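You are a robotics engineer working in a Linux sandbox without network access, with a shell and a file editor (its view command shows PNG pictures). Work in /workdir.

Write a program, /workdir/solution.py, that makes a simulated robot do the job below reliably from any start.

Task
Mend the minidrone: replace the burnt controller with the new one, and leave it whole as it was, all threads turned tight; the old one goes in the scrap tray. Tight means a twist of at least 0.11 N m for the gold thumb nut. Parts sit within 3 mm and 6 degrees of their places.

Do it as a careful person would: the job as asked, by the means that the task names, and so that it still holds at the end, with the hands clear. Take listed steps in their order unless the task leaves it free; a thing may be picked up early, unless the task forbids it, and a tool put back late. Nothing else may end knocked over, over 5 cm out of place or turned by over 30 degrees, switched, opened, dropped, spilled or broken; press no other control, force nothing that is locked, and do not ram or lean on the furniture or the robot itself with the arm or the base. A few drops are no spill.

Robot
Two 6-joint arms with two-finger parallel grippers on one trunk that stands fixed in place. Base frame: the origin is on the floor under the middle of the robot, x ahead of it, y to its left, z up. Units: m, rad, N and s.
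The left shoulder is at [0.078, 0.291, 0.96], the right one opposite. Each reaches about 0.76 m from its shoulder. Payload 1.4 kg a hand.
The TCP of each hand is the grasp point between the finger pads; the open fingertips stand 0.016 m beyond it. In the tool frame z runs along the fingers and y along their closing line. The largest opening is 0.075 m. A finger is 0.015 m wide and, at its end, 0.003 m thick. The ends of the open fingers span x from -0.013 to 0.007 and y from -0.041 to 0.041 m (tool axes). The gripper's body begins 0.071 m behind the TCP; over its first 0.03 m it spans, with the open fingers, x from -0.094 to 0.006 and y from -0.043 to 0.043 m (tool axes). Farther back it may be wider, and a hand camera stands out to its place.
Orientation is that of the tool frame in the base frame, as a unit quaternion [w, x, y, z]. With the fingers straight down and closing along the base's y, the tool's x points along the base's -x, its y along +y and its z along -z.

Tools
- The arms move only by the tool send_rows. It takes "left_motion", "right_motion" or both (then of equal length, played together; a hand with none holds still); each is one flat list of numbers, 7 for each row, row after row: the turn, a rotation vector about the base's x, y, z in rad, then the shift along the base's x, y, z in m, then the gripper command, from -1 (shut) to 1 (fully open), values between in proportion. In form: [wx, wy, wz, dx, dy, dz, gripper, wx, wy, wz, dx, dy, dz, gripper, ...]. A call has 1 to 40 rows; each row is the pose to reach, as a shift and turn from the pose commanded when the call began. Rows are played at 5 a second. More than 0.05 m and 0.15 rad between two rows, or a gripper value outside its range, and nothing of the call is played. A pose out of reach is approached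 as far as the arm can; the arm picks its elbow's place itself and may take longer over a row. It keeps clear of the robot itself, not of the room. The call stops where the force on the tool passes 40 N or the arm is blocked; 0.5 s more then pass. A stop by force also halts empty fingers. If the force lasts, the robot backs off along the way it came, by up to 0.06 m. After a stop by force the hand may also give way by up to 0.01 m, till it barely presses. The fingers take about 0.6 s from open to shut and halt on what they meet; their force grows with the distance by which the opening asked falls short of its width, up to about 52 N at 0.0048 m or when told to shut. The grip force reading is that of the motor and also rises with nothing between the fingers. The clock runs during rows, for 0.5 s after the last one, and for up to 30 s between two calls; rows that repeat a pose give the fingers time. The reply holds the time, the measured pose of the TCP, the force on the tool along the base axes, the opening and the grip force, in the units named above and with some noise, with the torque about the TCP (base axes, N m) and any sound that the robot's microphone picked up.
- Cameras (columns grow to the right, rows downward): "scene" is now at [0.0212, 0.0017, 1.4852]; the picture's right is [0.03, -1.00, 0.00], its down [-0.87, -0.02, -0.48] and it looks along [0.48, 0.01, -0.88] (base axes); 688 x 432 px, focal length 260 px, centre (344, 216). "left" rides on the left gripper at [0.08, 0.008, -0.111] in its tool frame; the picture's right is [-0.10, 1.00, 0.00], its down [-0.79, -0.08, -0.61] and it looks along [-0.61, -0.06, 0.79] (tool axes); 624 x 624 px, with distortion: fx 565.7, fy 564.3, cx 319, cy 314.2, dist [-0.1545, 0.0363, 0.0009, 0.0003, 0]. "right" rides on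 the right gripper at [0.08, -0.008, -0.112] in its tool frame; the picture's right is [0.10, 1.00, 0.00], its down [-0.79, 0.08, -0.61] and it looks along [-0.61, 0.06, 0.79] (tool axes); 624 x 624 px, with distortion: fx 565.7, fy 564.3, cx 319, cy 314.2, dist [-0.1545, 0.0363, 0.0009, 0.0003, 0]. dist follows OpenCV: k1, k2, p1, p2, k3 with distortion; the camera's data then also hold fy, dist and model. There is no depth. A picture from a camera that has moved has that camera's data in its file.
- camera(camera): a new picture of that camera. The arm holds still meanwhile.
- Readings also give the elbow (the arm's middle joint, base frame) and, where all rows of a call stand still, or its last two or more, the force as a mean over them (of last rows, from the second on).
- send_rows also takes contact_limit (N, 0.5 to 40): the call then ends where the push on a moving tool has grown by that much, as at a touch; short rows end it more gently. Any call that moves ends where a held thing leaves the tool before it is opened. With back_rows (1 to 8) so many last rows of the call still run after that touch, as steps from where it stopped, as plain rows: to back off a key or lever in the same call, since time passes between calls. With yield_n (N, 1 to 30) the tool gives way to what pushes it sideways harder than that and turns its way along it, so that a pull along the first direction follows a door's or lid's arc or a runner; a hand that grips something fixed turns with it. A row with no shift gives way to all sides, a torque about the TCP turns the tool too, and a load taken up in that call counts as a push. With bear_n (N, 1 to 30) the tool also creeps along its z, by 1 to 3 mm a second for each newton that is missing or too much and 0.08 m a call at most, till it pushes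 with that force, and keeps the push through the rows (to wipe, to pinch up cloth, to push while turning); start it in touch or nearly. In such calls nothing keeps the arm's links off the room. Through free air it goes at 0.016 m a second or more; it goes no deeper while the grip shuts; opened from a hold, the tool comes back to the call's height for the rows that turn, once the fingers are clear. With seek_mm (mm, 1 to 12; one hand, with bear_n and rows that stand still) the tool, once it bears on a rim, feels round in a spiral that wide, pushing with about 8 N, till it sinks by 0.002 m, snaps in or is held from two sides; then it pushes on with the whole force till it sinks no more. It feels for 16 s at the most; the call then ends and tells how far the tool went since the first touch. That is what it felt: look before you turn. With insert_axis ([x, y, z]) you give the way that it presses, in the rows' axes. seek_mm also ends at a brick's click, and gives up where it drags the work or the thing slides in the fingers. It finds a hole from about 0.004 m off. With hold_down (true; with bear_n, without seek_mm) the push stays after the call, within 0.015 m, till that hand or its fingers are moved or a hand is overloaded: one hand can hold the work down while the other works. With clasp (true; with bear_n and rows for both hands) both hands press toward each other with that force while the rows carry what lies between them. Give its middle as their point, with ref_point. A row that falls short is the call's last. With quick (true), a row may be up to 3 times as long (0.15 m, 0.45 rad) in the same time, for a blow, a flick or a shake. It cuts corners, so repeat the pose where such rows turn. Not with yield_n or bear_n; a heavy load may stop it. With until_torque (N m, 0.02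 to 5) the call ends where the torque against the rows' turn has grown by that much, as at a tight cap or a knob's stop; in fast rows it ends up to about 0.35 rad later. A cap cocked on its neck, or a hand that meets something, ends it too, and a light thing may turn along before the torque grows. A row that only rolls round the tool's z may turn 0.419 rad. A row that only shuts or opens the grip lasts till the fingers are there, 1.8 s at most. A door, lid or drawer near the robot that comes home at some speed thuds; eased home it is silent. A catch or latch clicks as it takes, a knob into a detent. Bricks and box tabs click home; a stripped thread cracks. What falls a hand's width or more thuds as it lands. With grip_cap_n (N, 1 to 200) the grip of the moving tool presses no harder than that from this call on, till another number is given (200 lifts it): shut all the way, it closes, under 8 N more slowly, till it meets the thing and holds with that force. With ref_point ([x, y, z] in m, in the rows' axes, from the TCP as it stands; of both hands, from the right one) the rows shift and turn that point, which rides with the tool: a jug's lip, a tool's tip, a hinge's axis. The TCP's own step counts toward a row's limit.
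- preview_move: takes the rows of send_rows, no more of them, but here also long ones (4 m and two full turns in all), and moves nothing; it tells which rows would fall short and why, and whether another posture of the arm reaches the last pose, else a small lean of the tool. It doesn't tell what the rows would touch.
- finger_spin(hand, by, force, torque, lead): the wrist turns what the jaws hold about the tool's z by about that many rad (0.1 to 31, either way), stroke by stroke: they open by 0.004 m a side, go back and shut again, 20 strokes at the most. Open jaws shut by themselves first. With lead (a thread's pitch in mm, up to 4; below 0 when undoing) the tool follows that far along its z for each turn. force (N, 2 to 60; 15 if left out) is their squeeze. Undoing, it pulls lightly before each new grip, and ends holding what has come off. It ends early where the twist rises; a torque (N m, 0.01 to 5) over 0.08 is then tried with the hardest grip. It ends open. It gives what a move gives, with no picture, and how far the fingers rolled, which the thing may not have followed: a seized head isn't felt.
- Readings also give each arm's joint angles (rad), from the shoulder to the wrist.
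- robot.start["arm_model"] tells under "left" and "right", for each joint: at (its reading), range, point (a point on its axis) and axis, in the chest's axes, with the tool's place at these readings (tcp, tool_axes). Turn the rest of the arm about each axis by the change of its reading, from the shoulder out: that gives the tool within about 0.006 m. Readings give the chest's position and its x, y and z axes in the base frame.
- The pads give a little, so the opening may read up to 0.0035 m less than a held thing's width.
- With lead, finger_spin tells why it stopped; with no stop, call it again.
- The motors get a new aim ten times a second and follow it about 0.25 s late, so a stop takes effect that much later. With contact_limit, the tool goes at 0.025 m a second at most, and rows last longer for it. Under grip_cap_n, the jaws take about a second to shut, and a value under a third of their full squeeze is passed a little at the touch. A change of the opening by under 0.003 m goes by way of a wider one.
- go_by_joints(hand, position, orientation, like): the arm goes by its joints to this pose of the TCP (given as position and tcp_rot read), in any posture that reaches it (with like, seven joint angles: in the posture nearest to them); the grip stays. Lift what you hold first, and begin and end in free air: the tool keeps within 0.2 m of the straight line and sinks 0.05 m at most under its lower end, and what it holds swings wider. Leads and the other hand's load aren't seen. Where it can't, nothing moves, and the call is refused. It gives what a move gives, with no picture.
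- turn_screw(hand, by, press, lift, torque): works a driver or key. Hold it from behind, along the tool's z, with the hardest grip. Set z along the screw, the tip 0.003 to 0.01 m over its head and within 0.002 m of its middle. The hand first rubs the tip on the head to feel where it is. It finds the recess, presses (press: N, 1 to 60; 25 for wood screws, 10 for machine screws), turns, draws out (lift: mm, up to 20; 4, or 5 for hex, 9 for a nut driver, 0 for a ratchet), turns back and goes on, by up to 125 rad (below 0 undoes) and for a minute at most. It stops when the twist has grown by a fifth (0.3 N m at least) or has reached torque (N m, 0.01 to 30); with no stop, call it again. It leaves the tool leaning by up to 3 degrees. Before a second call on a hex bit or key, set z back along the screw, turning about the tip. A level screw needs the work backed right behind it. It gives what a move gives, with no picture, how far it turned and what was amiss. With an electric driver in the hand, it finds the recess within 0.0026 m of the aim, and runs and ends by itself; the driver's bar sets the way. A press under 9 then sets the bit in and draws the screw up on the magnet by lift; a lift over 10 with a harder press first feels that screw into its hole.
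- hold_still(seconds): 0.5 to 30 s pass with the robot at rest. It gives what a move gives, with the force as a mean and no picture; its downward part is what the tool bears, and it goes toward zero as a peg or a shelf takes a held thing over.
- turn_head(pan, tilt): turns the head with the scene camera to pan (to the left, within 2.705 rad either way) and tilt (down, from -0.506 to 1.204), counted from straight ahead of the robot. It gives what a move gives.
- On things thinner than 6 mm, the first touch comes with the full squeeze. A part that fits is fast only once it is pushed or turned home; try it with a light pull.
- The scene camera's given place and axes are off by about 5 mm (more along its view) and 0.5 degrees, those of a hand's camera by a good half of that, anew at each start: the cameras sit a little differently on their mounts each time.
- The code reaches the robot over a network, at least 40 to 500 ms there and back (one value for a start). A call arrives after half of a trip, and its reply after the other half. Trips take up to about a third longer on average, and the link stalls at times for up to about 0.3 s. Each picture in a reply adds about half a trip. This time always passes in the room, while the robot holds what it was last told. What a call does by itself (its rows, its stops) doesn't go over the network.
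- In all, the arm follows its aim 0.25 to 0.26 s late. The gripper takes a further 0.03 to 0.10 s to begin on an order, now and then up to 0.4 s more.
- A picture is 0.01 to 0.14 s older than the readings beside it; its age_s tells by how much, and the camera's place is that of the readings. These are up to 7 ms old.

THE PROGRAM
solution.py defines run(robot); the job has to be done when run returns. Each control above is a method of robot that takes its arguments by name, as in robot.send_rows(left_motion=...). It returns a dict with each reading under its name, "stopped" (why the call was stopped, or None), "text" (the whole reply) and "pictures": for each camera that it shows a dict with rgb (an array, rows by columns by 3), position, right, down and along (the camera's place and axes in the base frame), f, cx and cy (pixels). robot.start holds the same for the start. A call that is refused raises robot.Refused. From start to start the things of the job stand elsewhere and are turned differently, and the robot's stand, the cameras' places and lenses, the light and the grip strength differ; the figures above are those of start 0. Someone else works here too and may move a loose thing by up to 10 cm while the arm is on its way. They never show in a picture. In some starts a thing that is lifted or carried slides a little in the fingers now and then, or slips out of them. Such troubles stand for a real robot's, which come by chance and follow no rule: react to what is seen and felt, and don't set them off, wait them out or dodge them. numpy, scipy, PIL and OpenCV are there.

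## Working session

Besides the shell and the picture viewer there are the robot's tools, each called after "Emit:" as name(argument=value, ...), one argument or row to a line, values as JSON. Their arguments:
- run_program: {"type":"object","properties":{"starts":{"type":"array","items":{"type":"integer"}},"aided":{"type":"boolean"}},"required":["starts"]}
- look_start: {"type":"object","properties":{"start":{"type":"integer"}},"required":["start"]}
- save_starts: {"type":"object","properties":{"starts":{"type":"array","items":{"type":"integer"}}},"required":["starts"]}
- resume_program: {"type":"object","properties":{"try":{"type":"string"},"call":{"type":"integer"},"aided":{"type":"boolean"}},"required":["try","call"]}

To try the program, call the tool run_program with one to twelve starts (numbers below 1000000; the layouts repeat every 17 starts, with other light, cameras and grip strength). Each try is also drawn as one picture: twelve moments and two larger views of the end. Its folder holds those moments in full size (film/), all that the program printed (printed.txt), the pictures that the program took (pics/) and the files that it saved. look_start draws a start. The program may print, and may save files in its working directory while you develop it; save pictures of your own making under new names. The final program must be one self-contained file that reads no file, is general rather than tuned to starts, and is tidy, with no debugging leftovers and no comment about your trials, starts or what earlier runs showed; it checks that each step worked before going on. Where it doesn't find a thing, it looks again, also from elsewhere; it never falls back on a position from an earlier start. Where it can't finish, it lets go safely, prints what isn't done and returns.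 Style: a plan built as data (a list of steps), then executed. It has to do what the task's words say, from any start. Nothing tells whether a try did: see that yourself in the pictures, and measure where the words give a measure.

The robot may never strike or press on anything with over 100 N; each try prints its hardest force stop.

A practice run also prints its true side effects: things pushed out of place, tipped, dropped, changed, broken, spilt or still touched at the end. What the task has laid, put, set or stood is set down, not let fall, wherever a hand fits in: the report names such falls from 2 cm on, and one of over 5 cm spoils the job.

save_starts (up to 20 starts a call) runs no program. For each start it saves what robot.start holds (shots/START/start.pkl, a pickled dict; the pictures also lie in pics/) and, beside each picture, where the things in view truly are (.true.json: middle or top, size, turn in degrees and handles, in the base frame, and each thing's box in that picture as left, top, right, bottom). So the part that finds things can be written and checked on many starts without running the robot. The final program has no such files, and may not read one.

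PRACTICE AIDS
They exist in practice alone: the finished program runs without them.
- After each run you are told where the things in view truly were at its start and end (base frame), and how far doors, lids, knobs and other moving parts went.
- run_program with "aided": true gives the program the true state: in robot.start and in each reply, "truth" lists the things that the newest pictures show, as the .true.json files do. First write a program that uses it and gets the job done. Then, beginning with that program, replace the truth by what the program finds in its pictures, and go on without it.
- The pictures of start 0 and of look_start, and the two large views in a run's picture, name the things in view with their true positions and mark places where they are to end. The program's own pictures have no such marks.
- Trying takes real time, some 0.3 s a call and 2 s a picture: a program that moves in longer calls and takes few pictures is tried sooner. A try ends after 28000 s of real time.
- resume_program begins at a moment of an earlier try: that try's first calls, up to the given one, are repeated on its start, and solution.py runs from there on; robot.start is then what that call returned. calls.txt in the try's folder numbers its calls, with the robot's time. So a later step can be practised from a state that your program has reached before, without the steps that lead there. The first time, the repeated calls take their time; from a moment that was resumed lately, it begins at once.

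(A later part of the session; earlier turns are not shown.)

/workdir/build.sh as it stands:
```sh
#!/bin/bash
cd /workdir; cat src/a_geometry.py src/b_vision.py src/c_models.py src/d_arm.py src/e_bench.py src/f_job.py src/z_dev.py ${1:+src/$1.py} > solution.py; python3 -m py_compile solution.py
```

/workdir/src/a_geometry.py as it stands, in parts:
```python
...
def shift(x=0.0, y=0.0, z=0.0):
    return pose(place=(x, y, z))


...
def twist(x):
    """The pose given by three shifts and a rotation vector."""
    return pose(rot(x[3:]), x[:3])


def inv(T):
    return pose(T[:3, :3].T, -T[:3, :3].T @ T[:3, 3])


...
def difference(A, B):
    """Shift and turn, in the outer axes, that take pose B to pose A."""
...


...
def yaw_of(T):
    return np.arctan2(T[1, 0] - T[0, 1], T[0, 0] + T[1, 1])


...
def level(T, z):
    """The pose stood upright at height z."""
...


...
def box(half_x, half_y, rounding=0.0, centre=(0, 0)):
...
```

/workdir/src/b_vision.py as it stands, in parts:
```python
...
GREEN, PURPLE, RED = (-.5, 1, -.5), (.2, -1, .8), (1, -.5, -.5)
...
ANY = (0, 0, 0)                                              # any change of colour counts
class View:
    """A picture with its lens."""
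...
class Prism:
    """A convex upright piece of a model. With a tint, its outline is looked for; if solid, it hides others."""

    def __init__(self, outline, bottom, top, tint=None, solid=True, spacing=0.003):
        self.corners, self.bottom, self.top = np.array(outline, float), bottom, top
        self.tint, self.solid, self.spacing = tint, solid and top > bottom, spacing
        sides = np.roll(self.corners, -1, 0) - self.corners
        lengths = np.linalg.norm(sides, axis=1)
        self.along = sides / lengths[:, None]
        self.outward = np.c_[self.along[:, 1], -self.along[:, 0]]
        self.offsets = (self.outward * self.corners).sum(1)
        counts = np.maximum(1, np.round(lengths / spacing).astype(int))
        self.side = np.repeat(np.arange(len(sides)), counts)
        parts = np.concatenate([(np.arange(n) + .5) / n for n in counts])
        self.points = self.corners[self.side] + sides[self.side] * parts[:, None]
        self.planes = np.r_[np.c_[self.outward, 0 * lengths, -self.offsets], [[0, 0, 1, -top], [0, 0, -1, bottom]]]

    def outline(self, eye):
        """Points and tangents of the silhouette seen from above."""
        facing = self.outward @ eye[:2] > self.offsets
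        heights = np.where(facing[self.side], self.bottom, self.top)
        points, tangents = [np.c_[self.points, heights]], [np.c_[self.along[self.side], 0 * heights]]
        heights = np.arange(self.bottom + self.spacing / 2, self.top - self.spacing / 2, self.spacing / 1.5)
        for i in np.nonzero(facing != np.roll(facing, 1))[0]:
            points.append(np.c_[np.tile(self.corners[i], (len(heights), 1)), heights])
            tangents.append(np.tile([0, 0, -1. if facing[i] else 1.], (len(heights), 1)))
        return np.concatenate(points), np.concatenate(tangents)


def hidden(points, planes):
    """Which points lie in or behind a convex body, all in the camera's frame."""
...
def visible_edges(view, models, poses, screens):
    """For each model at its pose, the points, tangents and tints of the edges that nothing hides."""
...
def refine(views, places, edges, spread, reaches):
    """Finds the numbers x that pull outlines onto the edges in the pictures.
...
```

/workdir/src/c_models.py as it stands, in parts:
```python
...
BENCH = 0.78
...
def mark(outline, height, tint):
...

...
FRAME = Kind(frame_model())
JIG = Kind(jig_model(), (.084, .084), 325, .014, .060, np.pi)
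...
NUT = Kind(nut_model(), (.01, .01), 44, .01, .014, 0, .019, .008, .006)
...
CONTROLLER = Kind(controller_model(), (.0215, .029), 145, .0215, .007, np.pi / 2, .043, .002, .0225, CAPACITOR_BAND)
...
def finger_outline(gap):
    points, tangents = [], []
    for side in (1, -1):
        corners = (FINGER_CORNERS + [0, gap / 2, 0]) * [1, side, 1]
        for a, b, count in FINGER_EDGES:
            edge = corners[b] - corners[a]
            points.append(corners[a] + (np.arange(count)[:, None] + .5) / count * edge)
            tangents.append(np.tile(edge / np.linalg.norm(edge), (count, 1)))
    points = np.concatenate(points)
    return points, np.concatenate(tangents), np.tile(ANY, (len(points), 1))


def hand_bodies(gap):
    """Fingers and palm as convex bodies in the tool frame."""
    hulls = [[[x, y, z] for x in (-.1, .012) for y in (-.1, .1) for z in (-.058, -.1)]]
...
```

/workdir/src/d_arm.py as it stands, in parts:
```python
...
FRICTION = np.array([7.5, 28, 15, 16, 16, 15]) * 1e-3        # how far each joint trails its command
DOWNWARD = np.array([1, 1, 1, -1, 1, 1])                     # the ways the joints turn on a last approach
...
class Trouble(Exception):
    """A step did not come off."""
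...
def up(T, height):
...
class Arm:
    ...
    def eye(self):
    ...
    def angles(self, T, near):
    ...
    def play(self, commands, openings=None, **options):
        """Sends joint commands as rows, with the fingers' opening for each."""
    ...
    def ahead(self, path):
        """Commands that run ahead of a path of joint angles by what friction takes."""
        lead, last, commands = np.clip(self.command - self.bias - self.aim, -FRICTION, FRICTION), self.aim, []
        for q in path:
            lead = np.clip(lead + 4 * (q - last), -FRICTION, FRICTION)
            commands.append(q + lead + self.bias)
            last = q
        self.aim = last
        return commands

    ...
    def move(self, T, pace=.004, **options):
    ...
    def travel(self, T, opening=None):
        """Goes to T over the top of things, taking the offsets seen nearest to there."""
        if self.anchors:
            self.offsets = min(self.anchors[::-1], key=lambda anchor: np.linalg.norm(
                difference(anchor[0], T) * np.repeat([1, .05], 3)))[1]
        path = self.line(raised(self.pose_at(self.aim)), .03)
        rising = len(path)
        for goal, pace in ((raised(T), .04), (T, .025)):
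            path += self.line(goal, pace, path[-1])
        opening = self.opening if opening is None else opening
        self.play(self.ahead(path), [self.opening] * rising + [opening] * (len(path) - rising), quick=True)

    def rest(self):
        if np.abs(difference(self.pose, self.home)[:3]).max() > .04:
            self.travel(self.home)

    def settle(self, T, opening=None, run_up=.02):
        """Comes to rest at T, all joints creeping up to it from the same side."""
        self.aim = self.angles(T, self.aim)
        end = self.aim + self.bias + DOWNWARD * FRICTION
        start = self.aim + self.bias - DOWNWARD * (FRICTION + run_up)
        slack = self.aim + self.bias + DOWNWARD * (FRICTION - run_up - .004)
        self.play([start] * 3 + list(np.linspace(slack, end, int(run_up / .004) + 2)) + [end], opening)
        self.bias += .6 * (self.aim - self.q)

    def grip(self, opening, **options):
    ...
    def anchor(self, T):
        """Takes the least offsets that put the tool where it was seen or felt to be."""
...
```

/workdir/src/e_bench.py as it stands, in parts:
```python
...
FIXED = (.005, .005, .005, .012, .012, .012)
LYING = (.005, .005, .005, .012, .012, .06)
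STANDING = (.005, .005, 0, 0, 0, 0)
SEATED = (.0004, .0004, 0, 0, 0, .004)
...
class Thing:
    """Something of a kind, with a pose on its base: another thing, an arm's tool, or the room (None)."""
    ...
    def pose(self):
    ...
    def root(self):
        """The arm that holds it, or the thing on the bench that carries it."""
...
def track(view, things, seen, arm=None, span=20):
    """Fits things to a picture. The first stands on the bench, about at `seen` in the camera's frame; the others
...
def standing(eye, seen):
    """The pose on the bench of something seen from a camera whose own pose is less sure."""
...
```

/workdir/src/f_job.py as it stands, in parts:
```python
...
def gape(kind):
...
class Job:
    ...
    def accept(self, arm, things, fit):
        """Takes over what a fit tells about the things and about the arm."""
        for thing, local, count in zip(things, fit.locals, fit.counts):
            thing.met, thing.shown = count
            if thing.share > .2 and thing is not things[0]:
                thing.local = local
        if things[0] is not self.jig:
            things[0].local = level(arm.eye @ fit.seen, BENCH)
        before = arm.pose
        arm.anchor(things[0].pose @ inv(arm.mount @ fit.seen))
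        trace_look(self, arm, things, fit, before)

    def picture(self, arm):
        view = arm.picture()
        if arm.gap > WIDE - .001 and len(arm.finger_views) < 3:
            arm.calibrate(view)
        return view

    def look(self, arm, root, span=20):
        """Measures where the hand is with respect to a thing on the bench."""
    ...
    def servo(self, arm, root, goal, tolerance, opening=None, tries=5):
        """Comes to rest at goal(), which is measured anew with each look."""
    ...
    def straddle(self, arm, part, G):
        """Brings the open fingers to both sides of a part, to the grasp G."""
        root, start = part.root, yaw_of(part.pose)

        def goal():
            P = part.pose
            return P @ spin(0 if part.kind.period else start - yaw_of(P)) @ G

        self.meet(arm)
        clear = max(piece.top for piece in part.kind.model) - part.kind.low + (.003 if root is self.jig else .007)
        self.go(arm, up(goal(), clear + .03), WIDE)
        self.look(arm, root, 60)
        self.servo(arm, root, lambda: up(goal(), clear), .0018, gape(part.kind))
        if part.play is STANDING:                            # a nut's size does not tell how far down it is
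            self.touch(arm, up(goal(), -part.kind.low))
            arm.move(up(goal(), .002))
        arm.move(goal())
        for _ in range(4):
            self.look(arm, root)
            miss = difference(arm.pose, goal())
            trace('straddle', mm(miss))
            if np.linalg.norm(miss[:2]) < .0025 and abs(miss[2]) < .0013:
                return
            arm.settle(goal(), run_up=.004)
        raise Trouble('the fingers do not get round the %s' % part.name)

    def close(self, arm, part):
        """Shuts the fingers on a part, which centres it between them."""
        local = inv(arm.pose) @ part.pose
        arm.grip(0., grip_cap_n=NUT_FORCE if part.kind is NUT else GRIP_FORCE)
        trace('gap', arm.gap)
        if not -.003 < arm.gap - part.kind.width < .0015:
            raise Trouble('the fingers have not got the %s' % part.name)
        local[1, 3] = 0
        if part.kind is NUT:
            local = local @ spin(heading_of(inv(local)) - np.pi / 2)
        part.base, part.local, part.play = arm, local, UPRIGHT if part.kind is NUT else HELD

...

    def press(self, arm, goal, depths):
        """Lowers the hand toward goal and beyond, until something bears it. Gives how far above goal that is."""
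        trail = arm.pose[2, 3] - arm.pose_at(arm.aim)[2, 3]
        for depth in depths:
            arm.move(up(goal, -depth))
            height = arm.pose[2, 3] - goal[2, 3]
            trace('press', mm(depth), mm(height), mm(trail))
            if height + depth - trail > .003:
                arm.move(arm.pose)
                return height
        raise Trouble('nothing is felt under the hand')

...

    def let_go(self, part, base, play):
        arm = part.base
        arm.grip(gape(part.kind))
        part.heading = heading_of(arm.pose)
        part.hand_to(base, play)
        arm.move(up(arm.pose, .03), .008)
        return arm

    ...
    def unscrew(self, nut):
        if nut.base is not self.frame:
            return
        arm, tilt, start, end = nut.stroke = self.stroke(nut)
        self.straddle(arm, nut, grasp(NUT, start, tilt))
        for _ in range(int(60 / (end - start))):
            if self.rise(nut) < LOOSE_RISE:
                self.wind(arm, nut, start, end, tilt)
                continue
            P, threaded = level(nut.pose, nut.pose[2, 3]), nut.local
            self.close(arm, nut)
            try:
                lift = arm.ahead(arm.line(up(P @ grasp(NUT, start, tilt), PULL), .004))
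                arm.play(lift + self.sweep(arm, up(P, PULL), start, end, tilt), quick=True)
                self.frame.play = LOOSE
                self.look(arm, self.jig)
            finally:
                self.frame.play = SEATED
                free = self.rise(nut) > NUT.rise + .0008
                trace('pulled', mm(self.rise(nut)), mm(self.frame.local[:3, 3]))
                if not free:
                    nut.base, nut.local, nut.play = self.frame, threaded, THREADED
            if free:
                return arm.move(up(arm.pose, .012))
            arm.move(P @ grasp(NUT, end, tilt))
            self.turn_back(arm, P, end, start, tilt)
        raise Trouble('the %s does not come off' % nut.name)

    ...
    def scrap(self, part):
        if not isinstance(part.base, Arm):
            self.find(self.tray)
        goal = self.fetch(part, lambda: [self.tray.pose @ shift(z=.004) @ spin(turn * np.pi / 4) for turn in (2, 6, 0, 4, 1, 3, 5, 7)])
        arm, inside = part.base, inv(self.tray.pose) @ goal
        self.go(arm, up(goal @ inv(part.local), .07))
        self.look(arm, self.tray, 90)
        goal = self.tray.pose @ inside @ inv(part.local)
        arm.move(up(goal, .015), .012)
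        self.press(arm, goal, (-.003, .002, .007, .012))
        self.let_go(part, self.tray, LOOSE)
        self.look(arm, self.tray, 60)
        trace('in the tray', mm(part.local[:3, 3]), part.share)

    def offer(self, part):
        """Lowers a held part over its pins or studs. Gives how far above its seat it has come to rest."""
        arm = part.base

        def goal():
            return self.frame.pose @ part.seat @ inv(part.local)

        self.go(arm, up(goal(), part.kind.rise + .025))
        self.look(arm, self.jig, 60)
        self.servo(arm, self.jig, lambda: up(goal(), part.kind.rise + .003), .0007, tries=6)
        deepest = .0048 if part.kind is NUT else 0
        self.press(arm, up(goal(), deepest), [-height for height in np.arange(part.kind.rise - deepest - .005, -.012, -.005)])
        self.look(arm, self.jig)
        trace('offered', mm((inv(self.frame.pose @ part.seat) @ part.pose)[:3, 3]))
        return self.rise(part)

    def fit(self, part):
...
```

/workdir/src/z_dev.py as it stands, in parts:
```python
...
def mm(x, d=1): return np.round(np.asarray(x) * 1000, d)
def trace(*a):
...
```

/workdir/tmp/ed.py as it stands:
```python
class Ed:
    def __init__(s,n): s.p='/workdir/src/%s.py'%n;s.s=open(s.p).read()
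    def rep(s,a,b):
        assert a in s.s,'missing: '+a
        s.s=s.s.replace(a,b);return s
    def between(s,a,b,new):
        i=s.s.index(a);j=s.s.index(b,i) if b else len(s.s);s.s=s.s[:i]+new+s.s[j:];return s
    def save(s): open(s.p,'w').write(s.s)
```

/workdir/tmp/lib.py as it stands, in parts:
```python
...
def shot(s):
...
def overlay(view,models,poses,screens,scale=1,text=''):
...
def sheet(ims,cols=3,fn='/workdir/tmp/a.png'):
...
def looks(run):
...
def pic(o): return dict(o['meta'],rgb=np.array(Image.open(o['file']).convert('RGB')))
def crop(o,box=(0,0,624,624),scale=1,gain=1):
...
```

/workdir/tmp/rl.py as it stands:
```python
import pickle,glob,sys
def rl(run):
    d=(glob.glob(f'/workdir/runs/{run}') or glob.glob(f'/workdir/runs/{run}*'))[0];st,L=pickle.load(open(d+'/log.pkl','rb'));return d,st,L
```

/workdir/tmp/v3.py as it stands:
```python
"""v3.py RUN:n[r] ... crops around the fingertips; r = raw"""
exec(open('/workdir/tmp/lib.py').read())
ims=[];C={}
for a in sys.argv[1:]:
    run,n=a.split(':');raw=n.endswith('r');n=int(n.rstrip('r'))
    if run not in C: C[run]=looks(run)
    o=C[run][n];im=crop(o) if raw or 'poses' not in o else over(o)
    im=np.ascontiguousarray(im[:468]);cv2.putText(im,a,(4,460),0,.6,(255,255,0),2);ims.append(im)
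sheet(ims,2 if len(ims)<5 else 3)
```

```bash
cd /workdir && python3 - <<'E'
exec(open('tmp/ed.py').read())
e=Ed('d_arm')
e.rep("lead + 4 * (q - last)","lead + 8 * (q - last)")
e.rep("""        self.play(self.ahead(path), [self.opening] * rising + [opening] * (len(path) - rising), quick=True)
""","""        self.play(self.ahead(path), [self.opening] * rising + [opening] * (len(path) - rising), quick=True)
        self.realign()

    def realign(self):
        \"\"\"A free arm that ends far from its aim shows that the robot has changed the command by itself.\"\"\"
        miss = self.aim - self.q
        if np.abs(miss).max() > .035:
            trace('REALIGN', mm(miss, 0))
            self.command, self.aim = self.command - miss, self.q.copy()
""")
e.between("    def settle(","    def picture(",'''    def settle(self, T, opening=None):
        """Comes to rest at T, all joints creeping up to it from the same side."""
        self.aim = self.angles(T, self.aim)
        leads = [-FRICTION - .02] * 3 + [FRICTION - short for short in np.arange(6, -1, -1) * .004] + [FRICTION] * 2 + [0]
        self.play([self.aim + self.bias + DOWNWARD * lead for lead in leads], opening)
        self.realign()
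        self.bias += .6 * (self.aim - self.q)

    def lower(self, T):
        """Comes down to T in two moves, of which the second makes up for the first."""
        self.move(up(T, .004))
        self.move(up(T, .004 + T[2, 3] - self.pose[2, 3]))
        self.relax()

    def relax(self, opening=None, **options):
        """Takes the strain off the joints, so that they stay as they are, and sets the fingers."""
        self.aim = self.q.copy()
        return self.play([self.q + self.bias] * (1 if opening is None else 3), opening, **options)

''')
e.save()
e=Ed('e_bench')
e.rep("STANDING = (.005, .005, 0, 0, 0, 0)","STANDING = (.005, .005, .005, 0, 0, 0)")
e.save()
e=Ed('f_job')
e.rep("""        if things[0] is not self.jig:
            things[0].local = level(arm.eye @ fit.seen, BENCH)
        before = arm.pose
        arm.anchor(things[0].pose @ inv(arm.mount @ fit.seen))
""","""        root, before = things[0], arm.pose
        if root.kind is NUT:                                 # too small to tell how far away it is
            root.local = standing(arm.eye, fit.seen)
        else:
            root.local = root.local if root is self.jig else level(arm.eye @ fit.seen, BENCH)
            arm.anchor(root.pose @ inv(arm.mount @ fit.seen))
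""")
e.between("        self.servo(arm, root, lambda: up(goal(), clear), .0018","    def close(",'''        for attempt in range(4):
            self.servo(arm, root, lambda: up(goal(), clear), .0018, gape(part.kind))
            if part.play is STANDING and not attempt:
                self.touch(arm, up(goal(), -part.kind.low))
                arm.move(up(goal(), clear))
                continue
            arm.lower(goal())
            self.look(arm, root)
            miss = difference(arm.pose, goal())
            trace('straddle', mm(miss))
            if np.linalg.norm(miss[:2]) < .0025 and -.0012 < miss[2] < .002:
                return
            arm.move(up(arm.pose, clear))
        raise Trouble('the fingers do not get round the %s' % part.name)

''')
e.rep("arm.grip(0.,","arm.relax(0.,").rep("arm.grip(gape","arm.relax(gape")
e.between("    def press(","    def let_go(",'''    def press(self, arm, goal, deepest):
        """Lowers the hand step by step toward goal and beyond, until something bears it."""
        heights = np.arange(arm.pose[2, 3] - goal[2, 3] - .005, -deepest, -.005)
        for height in heights:
            before = arm.pose[2, 3]
            arm.move(up(goal, height))
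            trace('press', mm(height), mm(arm.pose[2, 3] - goal[2, 3]))
            if before - arm.pose[2, 3] < .002 and height < heights[0]:
                return arm.relax()
        raise Trouble('nothing is felt under the hand')

    def touch(self, arm, goal):
        """Feels for the bench, which the hand or its load meets at goal."""
        self.press(arm, goal, .03)
        arm.anchor(up(arm.pose, goal[2, 3] - arm.pose[2, 3]))

''')
e.rep("self.press(arm, goal, (-.003, .002, .007, .012))","self.press(arm, goal, .025)")
e.rep("""        deepest = .0048 if part.kind is NUT else 0
        self.press(arm, up(goal(), deepest), [-height for height in np.arange(part.kind.rise - deepest - .005, -.012, -.005)])
""","""        self.press(arm, goal(), .018)
""")
e.rep("""                return arm.move(up(arm.pose, .012))
""","""                arm.move(up(arm.pose, .012))
                return self.look(arm, self.jig)
""")
e.save()
E
./build.sh; python3 tmp/v3.py 021_start1:148r 021_start1:155 021_start1:136 021_start4:$(grep -m1 'find scrap' runs/021_start4/trace.txt | sed 's/.*n=\([0-9]*\).*/\1/')r; grep -h 'look scrap' runs/02*/trace.txt | cut -c1-120
```

```text
353.0 n=136    look scrap tray scr:61/97 jump [-4.4 -0.5  3.3]
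377.4 n=149    look scrap tray scr:44/46 bur:114/136 jump [1.4 0.  2.4]
386.9 n=155    look scrap tray scr:36/69 bur:119/154 jump [0.6 0.2 0.2]
321.9 n=134    look scrap tray scr:71/103 jump [0.3 1.  2. ]Traceback (most recent call last):
  File "/workdir/tmp/v3.py", line 7, in <module>
    o=C[run][n];im=crop(o) if raw or 'poses' not in o else over(o)
      ~~~~~~^^^
KeyError: 148
```

```bash
cd /workdir && grep -c relax src/d_arm.py src/f_job.py && python3 -m py_compile solution.py && python3 tmp/v3.py 021_start1:136 021_start1:149 021_start1:155 021_start4:134 && echo ok
```

```text
src/d_arm.py:2
src/f_job.py:3
ok
```

View /workdir/tmp/a.png

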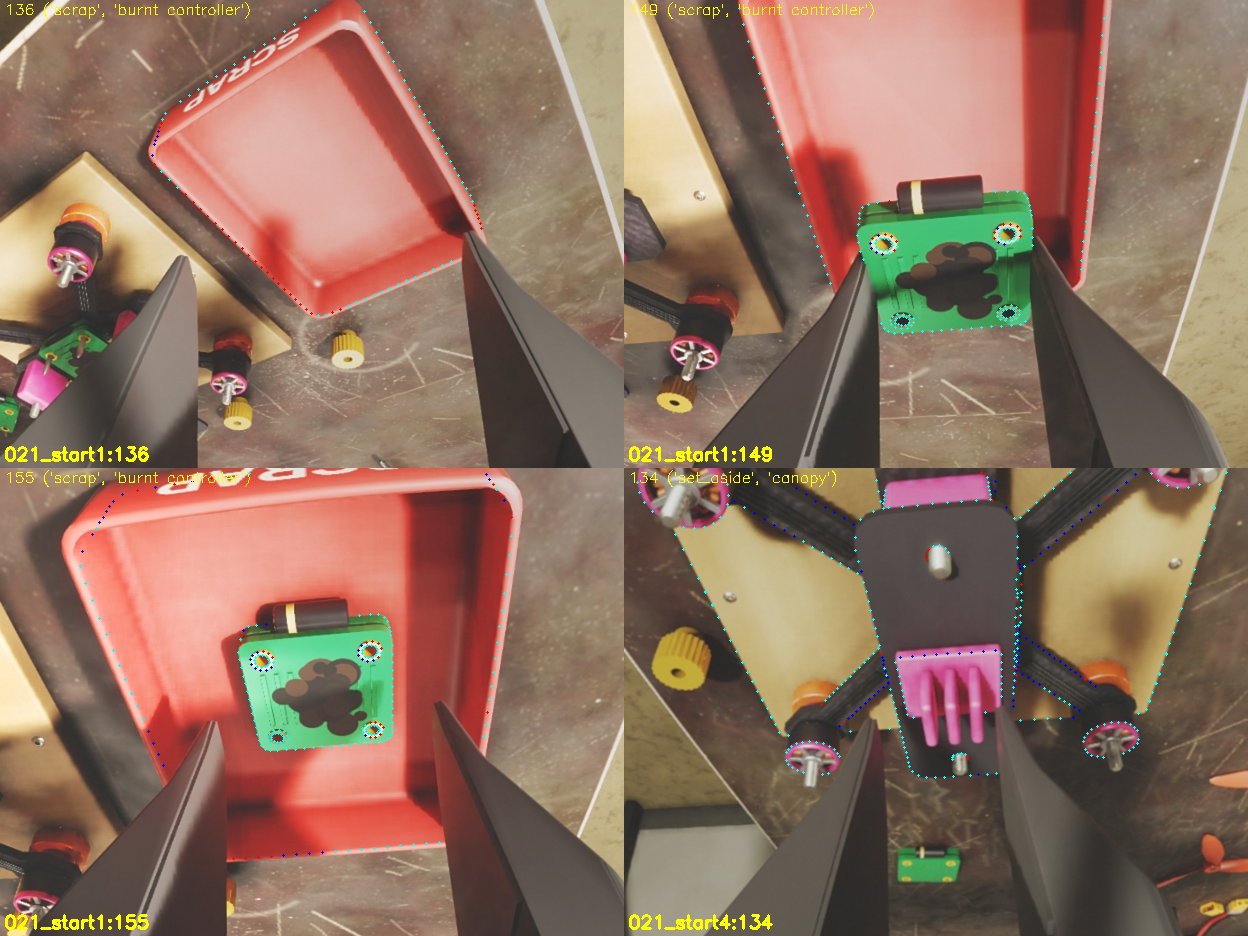

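```bash
cd /workdir && cat > tmp/tray.py <<'E'
exec(open('/workdir/tmp/lib.py').read())
import itertools
O=[]
for run in ('021_start1','021_start4','021_start13'):
    for n,o in looks(run).items():
        if 'poses' in o and 'scrap tray' in o['poses']: O.append((o,View(pic(o)),[p@o['mount'] for p in hand_bodies(o['gap'])]))
print(len(O),[t for t in shot(1)[1].values() if 'tray' in t['name']])
def ev(hx,hy,r,top,bot):
    M=[Prism(box(hx,hy,r),bot,top,RED,solid=False,spacing=.004)];res=[];Ps=[]
    for o,v,scr in O:
        C=inv(o['eye'])@o['poses']['scrap tray']
        if 'burnt controller' in o['poses'] and o['gap']<.05: scr=scr+[CONTROLLER.model[0].planes@inv(inv(o['eye'])@o['poses']['burnt controller'])]
        x,c=refine([v],lambda x:[C@twist(x)],lambda P:visible_edges(v,[M],P,scr),[.005,.005,.005,.02,.02,.06],(14,10,8,6,4,3,2,2));res.append(c[0]);Ps.append(overlay(v,[M],[C@twist(x)],scr)[:468]) if show else 0
    if show: sheet(Ps,2)
    return np.array(res)
show=0;R=[]
for p in itertools.product((.065,),(.05,),(.003,.005,.006,.008),(.026,.028),(.0005,.004,.008,.012)):
    r=ev(*p);R.append((r[:,0].sum()/r[:,1].sum(),p,np.round(r[:,0]/r[:,1],2)))
for r in sorted(R,key=lambda r:-r[0])[:6]: print(r)
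show=1;ev(*max(R,key=lambda r:r[0])[1])
E
python3 tmp/tray.py
```

```text
4 [{'name': 'scrap tray', 'centre': [0.371, 0.132, 0.794], 'size': [0.1, 0.13, 0.028], 'yaw': -90.0, 'tilt': 0, 'foot_top_z': [0.78, 0.808], 'box': [285, 100, 456, 309]}]
(np.float64(0.7596034791591675), (0.065, 0.05, 0.008, 0.026, 0.008), array([0.83, 0.98, 0.64, 0.67]))
(np.float64(0.7538185326692188), (0.065, 0.05, 0.003, 0.028, 0.0005), array([0.72, 1.  , 0.65, 0.74]))
(np.float64(0.7439642003787461), (0.065, 0.05, 0.008, 0.028, 0.008), array([0.83, 0.98, 0.62, 0.64]))
(np.float64(0.7406305621726443), (0.065, 0.05, 0.008, 0.026, 0.004), array([0.84, 0.98, 0.51, 0.7 ]))
(np.float64(0.740541486513047), (0.065, 0.05, 0.008, 0.028, 0.004), array([0.75, 0.98, 0.63, 0.7 ]))
(np.float64(0.7380651360406926), (0.065, 0.05, 0.008, 0.026, 0.0005), array([0.76, 0.98, 0.63, 0.68]))
```

View /workdir/tmp/a.png

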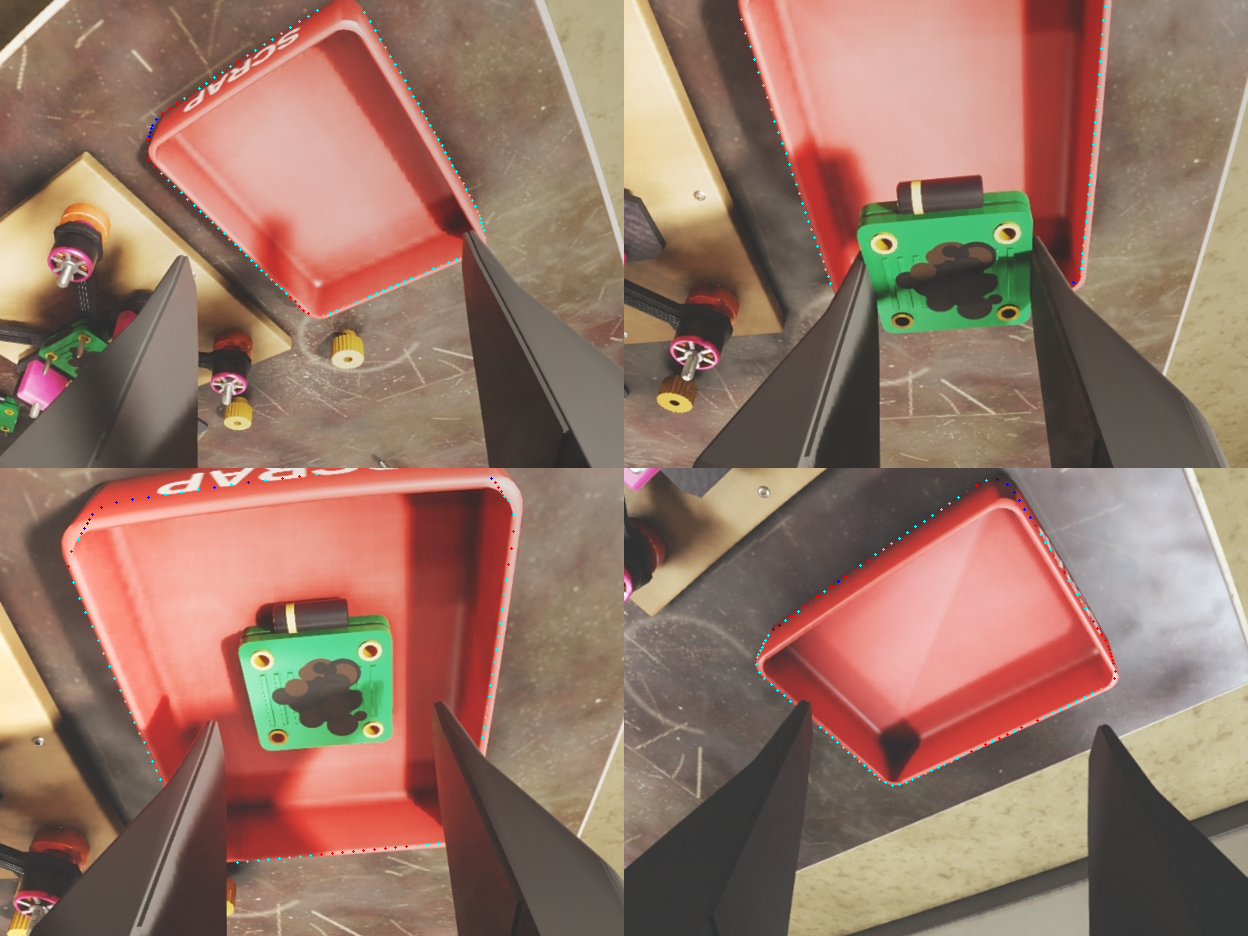

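```bash
cd /workdir && python3 - <<'E'
s=open('tmp/tray.py').read()
s=s.replace("def ev(hx,hy,r,top,bot):","def ev(hx,hy,r,top,tint,w):").replace("M=[Prism(box(hx,hy,r),bot,top,RED,solid=False,spacing=.004)]","M=[Prism(box(hx,hy,r),top,top,tint,spacing=.004)]+([Prism(box(hx-w,hy-w,r-w+.001),.028,.028,ANY,spacing=.004)] if w else [])")
s=s.replace("itertools.product((.065,),(.05,),(.003,.005,.006,.008),(.026,.028),(.0005,.004,.008,.012))","itertools.product((.065,),(.05,),(.004,.005,.006,.007),(.0265,),(RED,ANY),(0,.003,.0035,.004))")
open('tmp/tray.py','w').write(s)
E
python3 tmp/tray.py
```

```text
4 [{'name': 'scrap tray', 'centre': [0.371, 0.132, 0.794], 'size': [0.1, 0.13, 0.028], 'yaw': -90.0, 'tilt': 0, 'foot_top_z': [0.78, 0.808], 'box': [285, 100, 456, 309]}]
(np.float64(0.9623732576851084), (0.065, 0.05, 0.007, 0.0265, (0, 0, 0), 0), array([0.97, 0.96, 0.91, 0.99]))
(np.float64(0.9174045056348276), (0.065, 0.05, 0.005, 0.0265, (0, 0, 0), 0), array([0.91, 1.  , 0.84, 0.95]))
(np.float64(0.9121597748435004), (0.065, 0.05, 0.006, 0.0265, (0, 0, 0), 0), array([0.94, 0.91, 0.8 , 0.97]))
(np.float64(0.9000366728052457), (0.065, 0.05, 0.004, 0.0265, (0, 0, 0), 0), array([0.89, 0.95, 0.88, 0.9 ]))
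(np.float64(0.7715268543412014), (0.065, 0.05, 0.007, 0.0265, (1, -0.5, -0.5), 0), array([0.7, 1. , 0.8, 0.7]))
(np.float64(0.7487124510801555), (0.065, 0.05, 0.006, 0.0265, (1, -0.5, -0.5), 0), array([0.64, 1.  , 0.8 , 0.68]))
```

View /workdir/tmp/a.png

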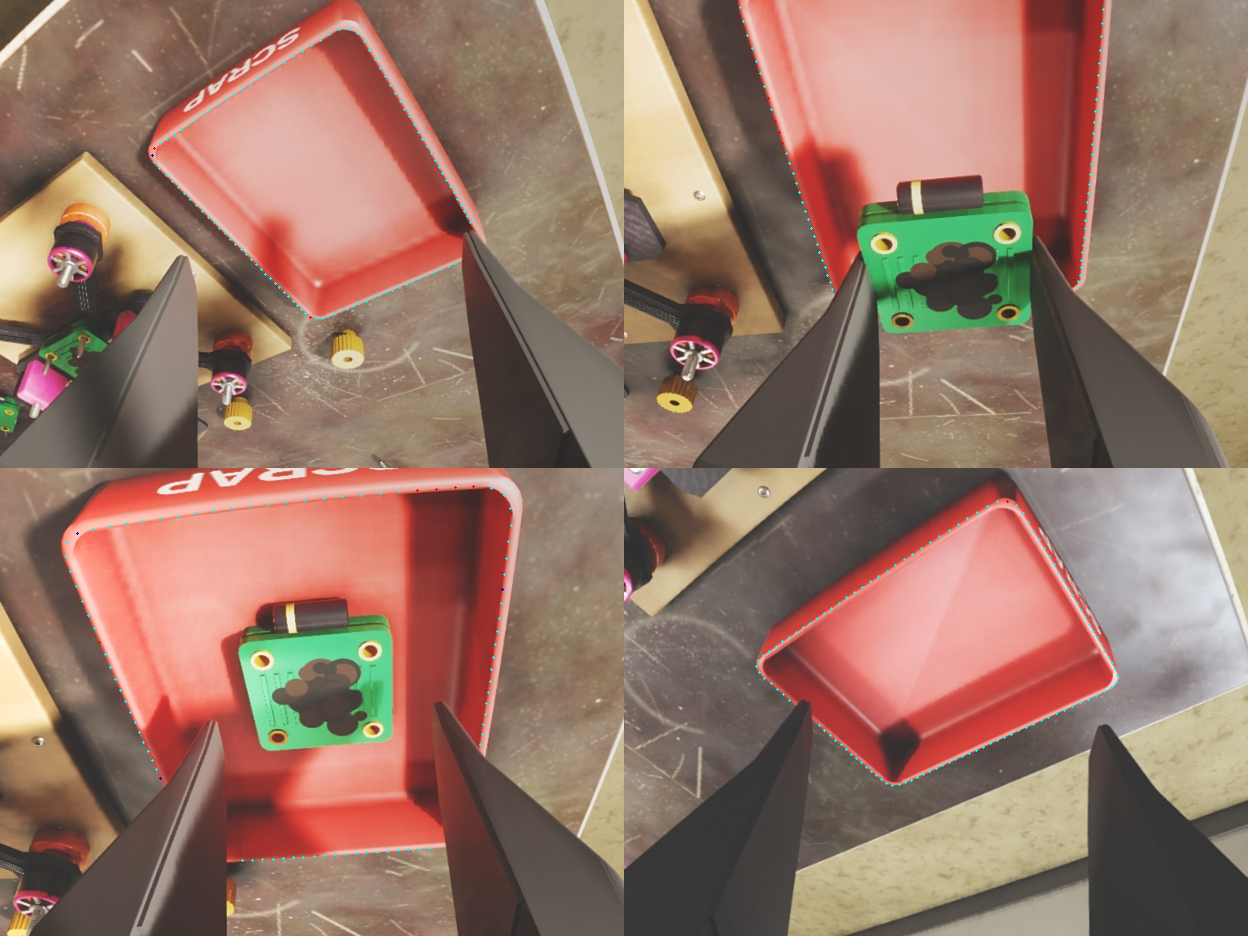

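```bash
cd /workdir && python3 - <<'E'
exec(open('tmp/ed.py').read())
e=Ed('b_vision')
e.rep('''"""A convex upright piece of a model. With a tint, its outline is looked for; if solid, it hides others."""''','''"""A convex upright piece of a model, wider by the part `flare` for each metre up. With a tint, its outline is
    looked for; if solid, it hides others."""''')
e.rep("tint=None, solid=True, spacing=0.003):","tint=None, solid=True, spacing=0.003, flare=0.):")
e.rep("self.tint, self.solid, self.spacing = tint, solid and top > bottom, spacing","self.tint, self.solid, self.spacing, self.flare = tint, solid and top > bottom, spacing, flare")
e.rep("facing = self.outward @ eye[:2] > self.offsets\n","facing = self.outward @ eye[:2] > self.offsets * (1 + self.flare * (eye[2] - self.top))\n")
e.rep("        return np.concatenate(points), np.concatenate(tangents)\n\n\ndef hidden","        points = np.concatenate(points)\n        points[:, :2] *= 1 + self.flare * (points[:, 2:] - self.top)\n        return points, np.concatenate(tangents)\n\n\ndef hidden")
e.save()
s=open('tmp/tray.py').read()
i=s.index('M=[Prism');j=s.index(';res=[]')
s=s[:i]+"M=[Prism(box(hx,hy,r),tint,top,RED,solid=False,spacing=.004,flare=w)]"+s[j:]
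s=s.replace("(.004,.005,.006,.007),(.0265,),(RED,ANY),(0,.003,.0035,.004)","(.005,.006,.007),(.0265,.0275),(.001,.003),(1,2,3,4,5)")
open('tmp/tray.py','w').write(s)
E
python3 tmp/tray.py
```

```text
4 [{'name': 'scrap tray', 'centre': [0.371, 0.132, 0.794], 'size': [0.1, 0.13, 0.028], 'yaw': -90.0, 'tilt': 0, 'foot_top_z': [0.78, 0.808], 'box': [285, 100, 456, 309]}]
(np.float64(0.8049463671445847), (0.065, 0.05, 0.007, 0.0275, 0.001, 2), array([0.77, 1.  , 0.65, 0.86]))
(np.float64(0.777132586273307), (0.065, 0.05, 0.006, 0.0275, 0.001, 2), array([0.76, 1.  , 0.6 , 0.82]))
(np.float64(0.7676468467712403), (0.065, 0.05, 0.007, 0.0265, 0.001, 2), array([0.78, 1.  , 0.54, 0.81]))
(np.float64(0.7564101128867178), (0.065, 0.05, 0.007, 0.0265, 0.001, 1), array([0.77, 1.  , 0.6 , 0.74]))
(np.float64(0.7536656351722016), (0.065, 0.05, 0.007, 0.0265, 0.003, 1), array([0.7 , 1.  , 0.63, 0.78]))
(np.float64(0.7527652663949095), (0.065, 0.05, 0.006, 0.0265, 0.001, 2), array([0.67, 1.  , 0.61, 0.83]))
```

```bash
cd /workdir && sed -i 's/itertools.product((.065,),(.05,),(.005,.006,.007),(.0265,.0275),(.001,.003),(1,2,3,4,5))/itertools.product((.065,),(.049,.05,.051),(.006,.007,.008),(.0275,),(.001,),(1.5,2,2.5))/' tmp/tray.py && python3 tmp/tray.py | tail -6
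```

```text
(np.float64(0.8049463671445847), (0.065, 0.05, 0.007, 0.0275, 0.001, 2), array([0.77, 1.  , 0.65, 0.86]))
(np.float64(0.7975578606128693), (0.065, 0.051, 0.007, 0.0275, 0.001, 1.5), array([0.88, 0.98, 0.66, 0.74]))
(np.float64(0.7852126197520749), (0.065, 0.051, 0.008, 0.0275, 0.001, 2), array([0.87, 0.96, 0.61, 0.75]))
(np.float64(0.777132586273307), (0.065, 0.05, 0.006, 0.0275, 0.001, 2), array([0.76, 1.  , 0.6 , 0.82]))
(np.float64(0.7749511474370956), (0.065, 0.051, 0.007, 0.0275, 0.001, 2), array([0.85, 0.98, 0.56, 0.76]))
(np.float64(0.7658273075141159), (0.065, 0.051, 0.006, 0.0275, 0.001, 2), array([0.83, 0.95, 0.59, 0.74]))
```

View /workdir/tmp/a.png

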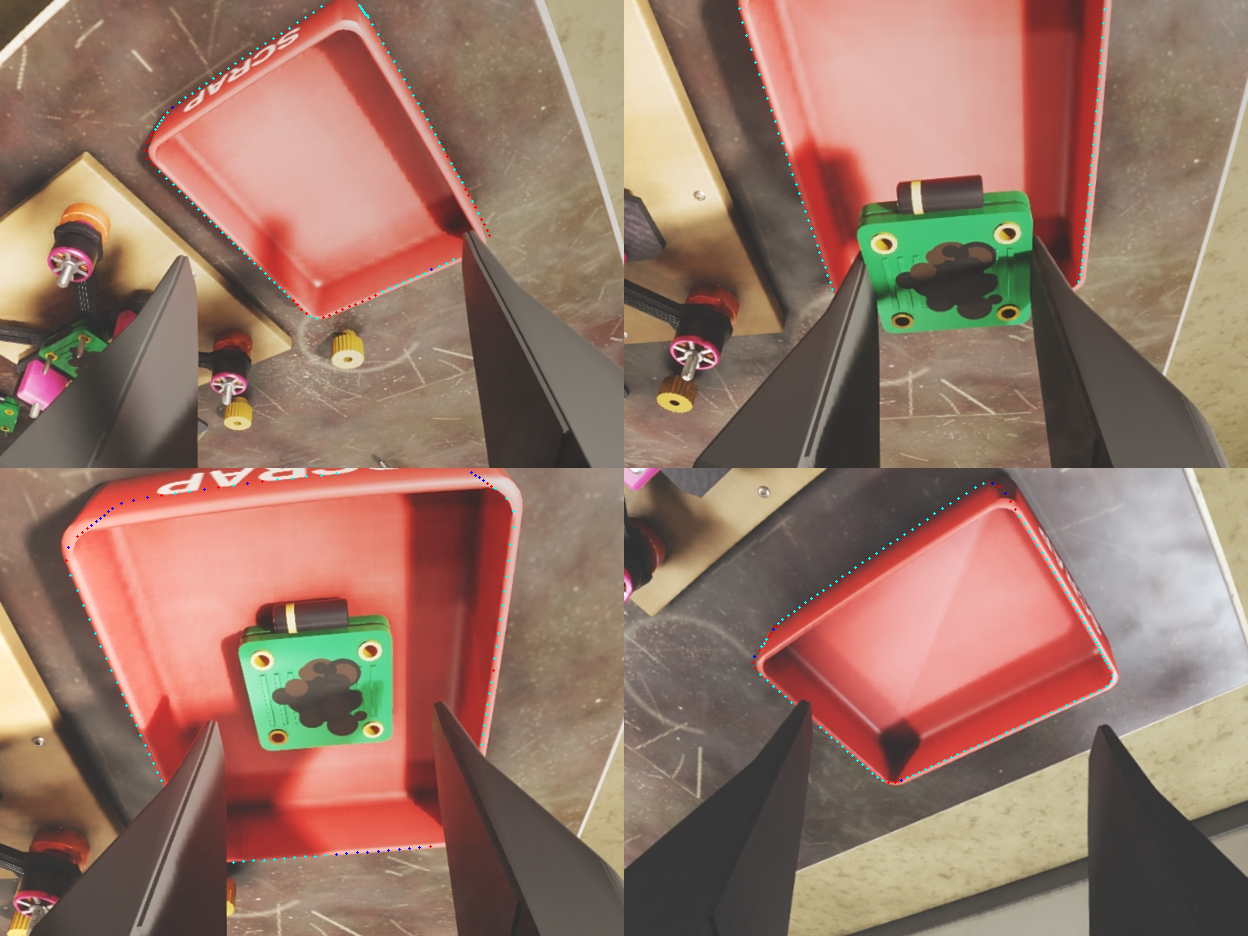

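```bash
cd /workdir && cat > tmp/tray.py <<'E'
exec(open('/workdir/tmp/lib.py').read())
import itertools
O=[]
for run in ('021_start1','021_start4','021_start13'):
    for n,o in looks(run).items():
        if 'poses' in o and 'scrap tray' in o['poses'] and n!=149: O.append((o,View(pic(o)),[p@o['mount'] for p in hand_bodies(o['gap'])]))
rng=np.random.default_rng(0);S=rng.normal(size=(30,6))*[.004,.004,.008,.02,.02,.02]
def ev(hx,hy,r,top,bot,w):
    M=[Prism(box(hx,hy,r),bot,top,RED,solid=False,spacing=.005,flare=w)];res=[];Ps=[];X=[]
    for o,v,scr in O:
        best=(0,)
        for s in S:
            C=inv(o['eye'])@o['poses']['scrap tray']@twist(s)
            x,c=refine([v],lambda x:[C@twist(x)],lambda P:visible_edges(v,[M],P,scr),[.01,.01,.01,.04,.04,.06],(14,8,4,2,2))
            best=max(best,(c[0,0]/c[0,1],C@twist(x)),key=lambda b:b[0])
        res.append(best[0]);X.append(np.round(1e3*difference(o['eye']@best[1],o['poses']['scrap tray'])));Ps.append(overlay(v,[M],[best[1]],scr)[:468]) if show else 0
    if show: sheet(Ps,2);print(X)
    return np.array(res)
show=0;R=[]
for p in itertools.product((.065,),(.05,),(.005,.007),(.0275,),(.001,),(0,1.5,3)):
    r=ev(*p);R.append((r.mean(),p,np.round(r,2)))
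for r in sorted(R,key=lambda r:-r[0])[:6]: print(r)
show=1;ev(*max(R,key=lambda r:r[0])[1])
E
python3 tmp/tray.py
```

```text
(np.float64(0.7949755420994141), (0.065, 0.05, 0.007, 0.0275, 0.001, 0), array([0.78, 0.75, 0.85]))
(np.float64(0.7824124035791599), (0.065, 0.05, 0.005, 0.0275, 0.001, 0), array([0.78, 0.72, 0.85]))
(np.float64(0.7610039943399899), (0.065, 0.05, 0.007, 0.0275, 0.001, 1.5), array([0.83, 0.63, 0.82]))
(np.float64(0.7383215185203369), (0.065, 0.05, 0.007, 0.0275, 0.001, 3), array([0.81, 0.62, 0.79]))
(np.float64(0.734646430130743), (0.065, 0.05, 0.005, 0.0275, 0.001, 1.5), array([0.77, 0.62, 0.82]))
(np.float64(0.7340569345956857), (0.065, 0.05, 0.005, 0.0275, 0.001, 3), array([0.79, 0.62, 0.79]))
[array([  4.,  -6.,  -6.,  23., -74.,  11.]), array([ -5.,  -1.,   4., -20.,  -9.,  -1.]), array([ 4.,  1., -4.,  7., 16.,  4.])]
```

```bash
cd /workdir && cat > tmp/tray2.py <<'E'
exec(open('/workdir/tmp/lib.py').read())
from scipy.optimize import least_squares
K=looks('021_start1');o=K[155];im=crop(o,(0,0,624,468),1.4);o2=K[136];im2=crop(o2,(130,0,520,330),2)
H=660;im=cv2.copyMakeBorder(im,0,H-im.shape[0],0,0,0);cv2.imwrite('/workdir/tmp/a.png',np.hstack([im,im2])[...,::-1]);print(o['truth'] and [t for t in o['truth'] if 'tray' in t['name']])
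E
python3 tmp/tray2.py
```

```text
[{'name': 'scrap tray', 'top': [0.371, 0.132, 0.784], 'size': [0.092, 0.122], 'yaw': 90.0}, {'name': 'scrap tray', 'centre': [0.371, 0.132, 0.794], 'size': [0.1, 0.13, 0.028], 'yaw': -90.0, 'tilt': 0, 'foot_top_z': [0.78, 0.808]}]
```

View /workdir/tmp/a.png

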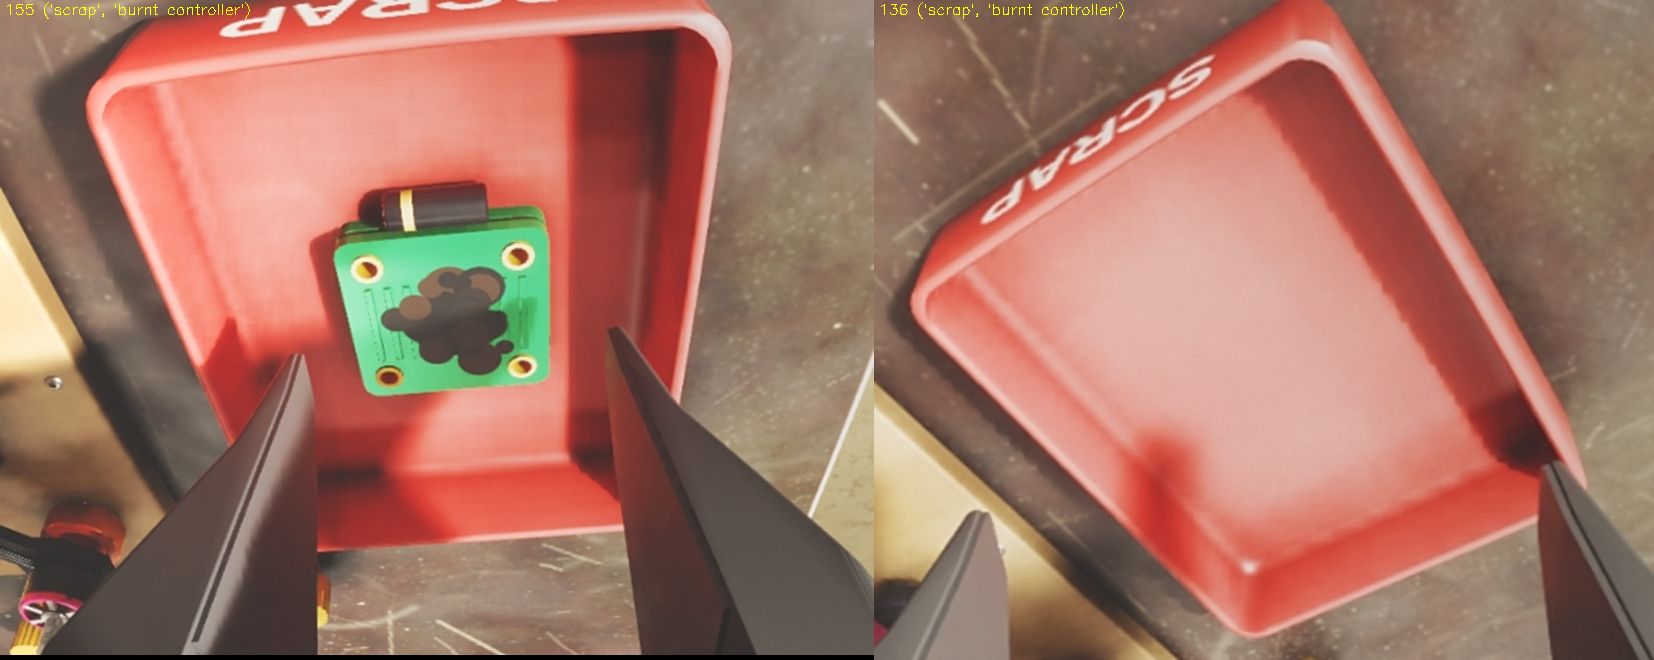

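```bash
cd /workdir && cat > tmp/tray2.py <<'E'
exec(open('/workdir/tmp/lib.py').read())
K=looks('021_start1');ims=[]
for n in (136,155):
    o=K[n];v=View(pic(o));scr=[p@o['mount'] for p in hand_bodies(o['gap'])]
    jig=Thing('jig',JIG,play=FIXED);jig.local=[t for t in o['state']['things'] if t['name']=='jig'][0]['local'];fr=Thing('frame',FRAME,jig,play=SEATED)
    class A: mount=o['mount'];eye=o['eye'];screens=lambda s:scr
    a=A();f=track(v,[jig,fr],inv(o['eye'])@jig.pose,a,90);print(f.counts,jig.pose[:3,3],o['poses']['scrap tray'][:3,3],yaw_of(o['poses']['scrap tray']))
    print(difference(jig.pose@inv(f.seen),o['eye']))
    M=[Prism(box(.065,.05,.006),.001,.027,RED,solid=False,spacing=.004),mark(box(.061,.046),.028,ANY),mark(box(.061,.046),.004,ANY)]
    C=f.seen@shift(-.013,.172) if n==136 else inv(o['eye'])@o['poses']['burnt controller']@inv(shift(z=.004)@level([t for t in o['state']['things'] if t['name']=='burnt controller'][0]['local'],0))
    ims.append(overlay(v,[M,JIG.model,FRAME.model],[C,f.seen,f.seen],scr,1.3)[:680])
sheet(ims,2)
E
python3 tmp/tray2.py
```

```text
[[ 66.909  90.   ]
 [ 94.91  164.   ]] [ 0.386 -0.029  0.78 ] [0.371 0.144 0.78 ] 0.011050951113245042
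[ 0.008 -0.001 -0.001 -0.01   0.026 -0.   ]
[[18.985 36.   ]
 [15.    19.   ]] [ 0.386 -0.029  0.78 ] [0.372 0.144 0.78 ] 0.01543665415711803
[ 0.005 -0.001 -0.003  0.008  0.008  0.003]
```

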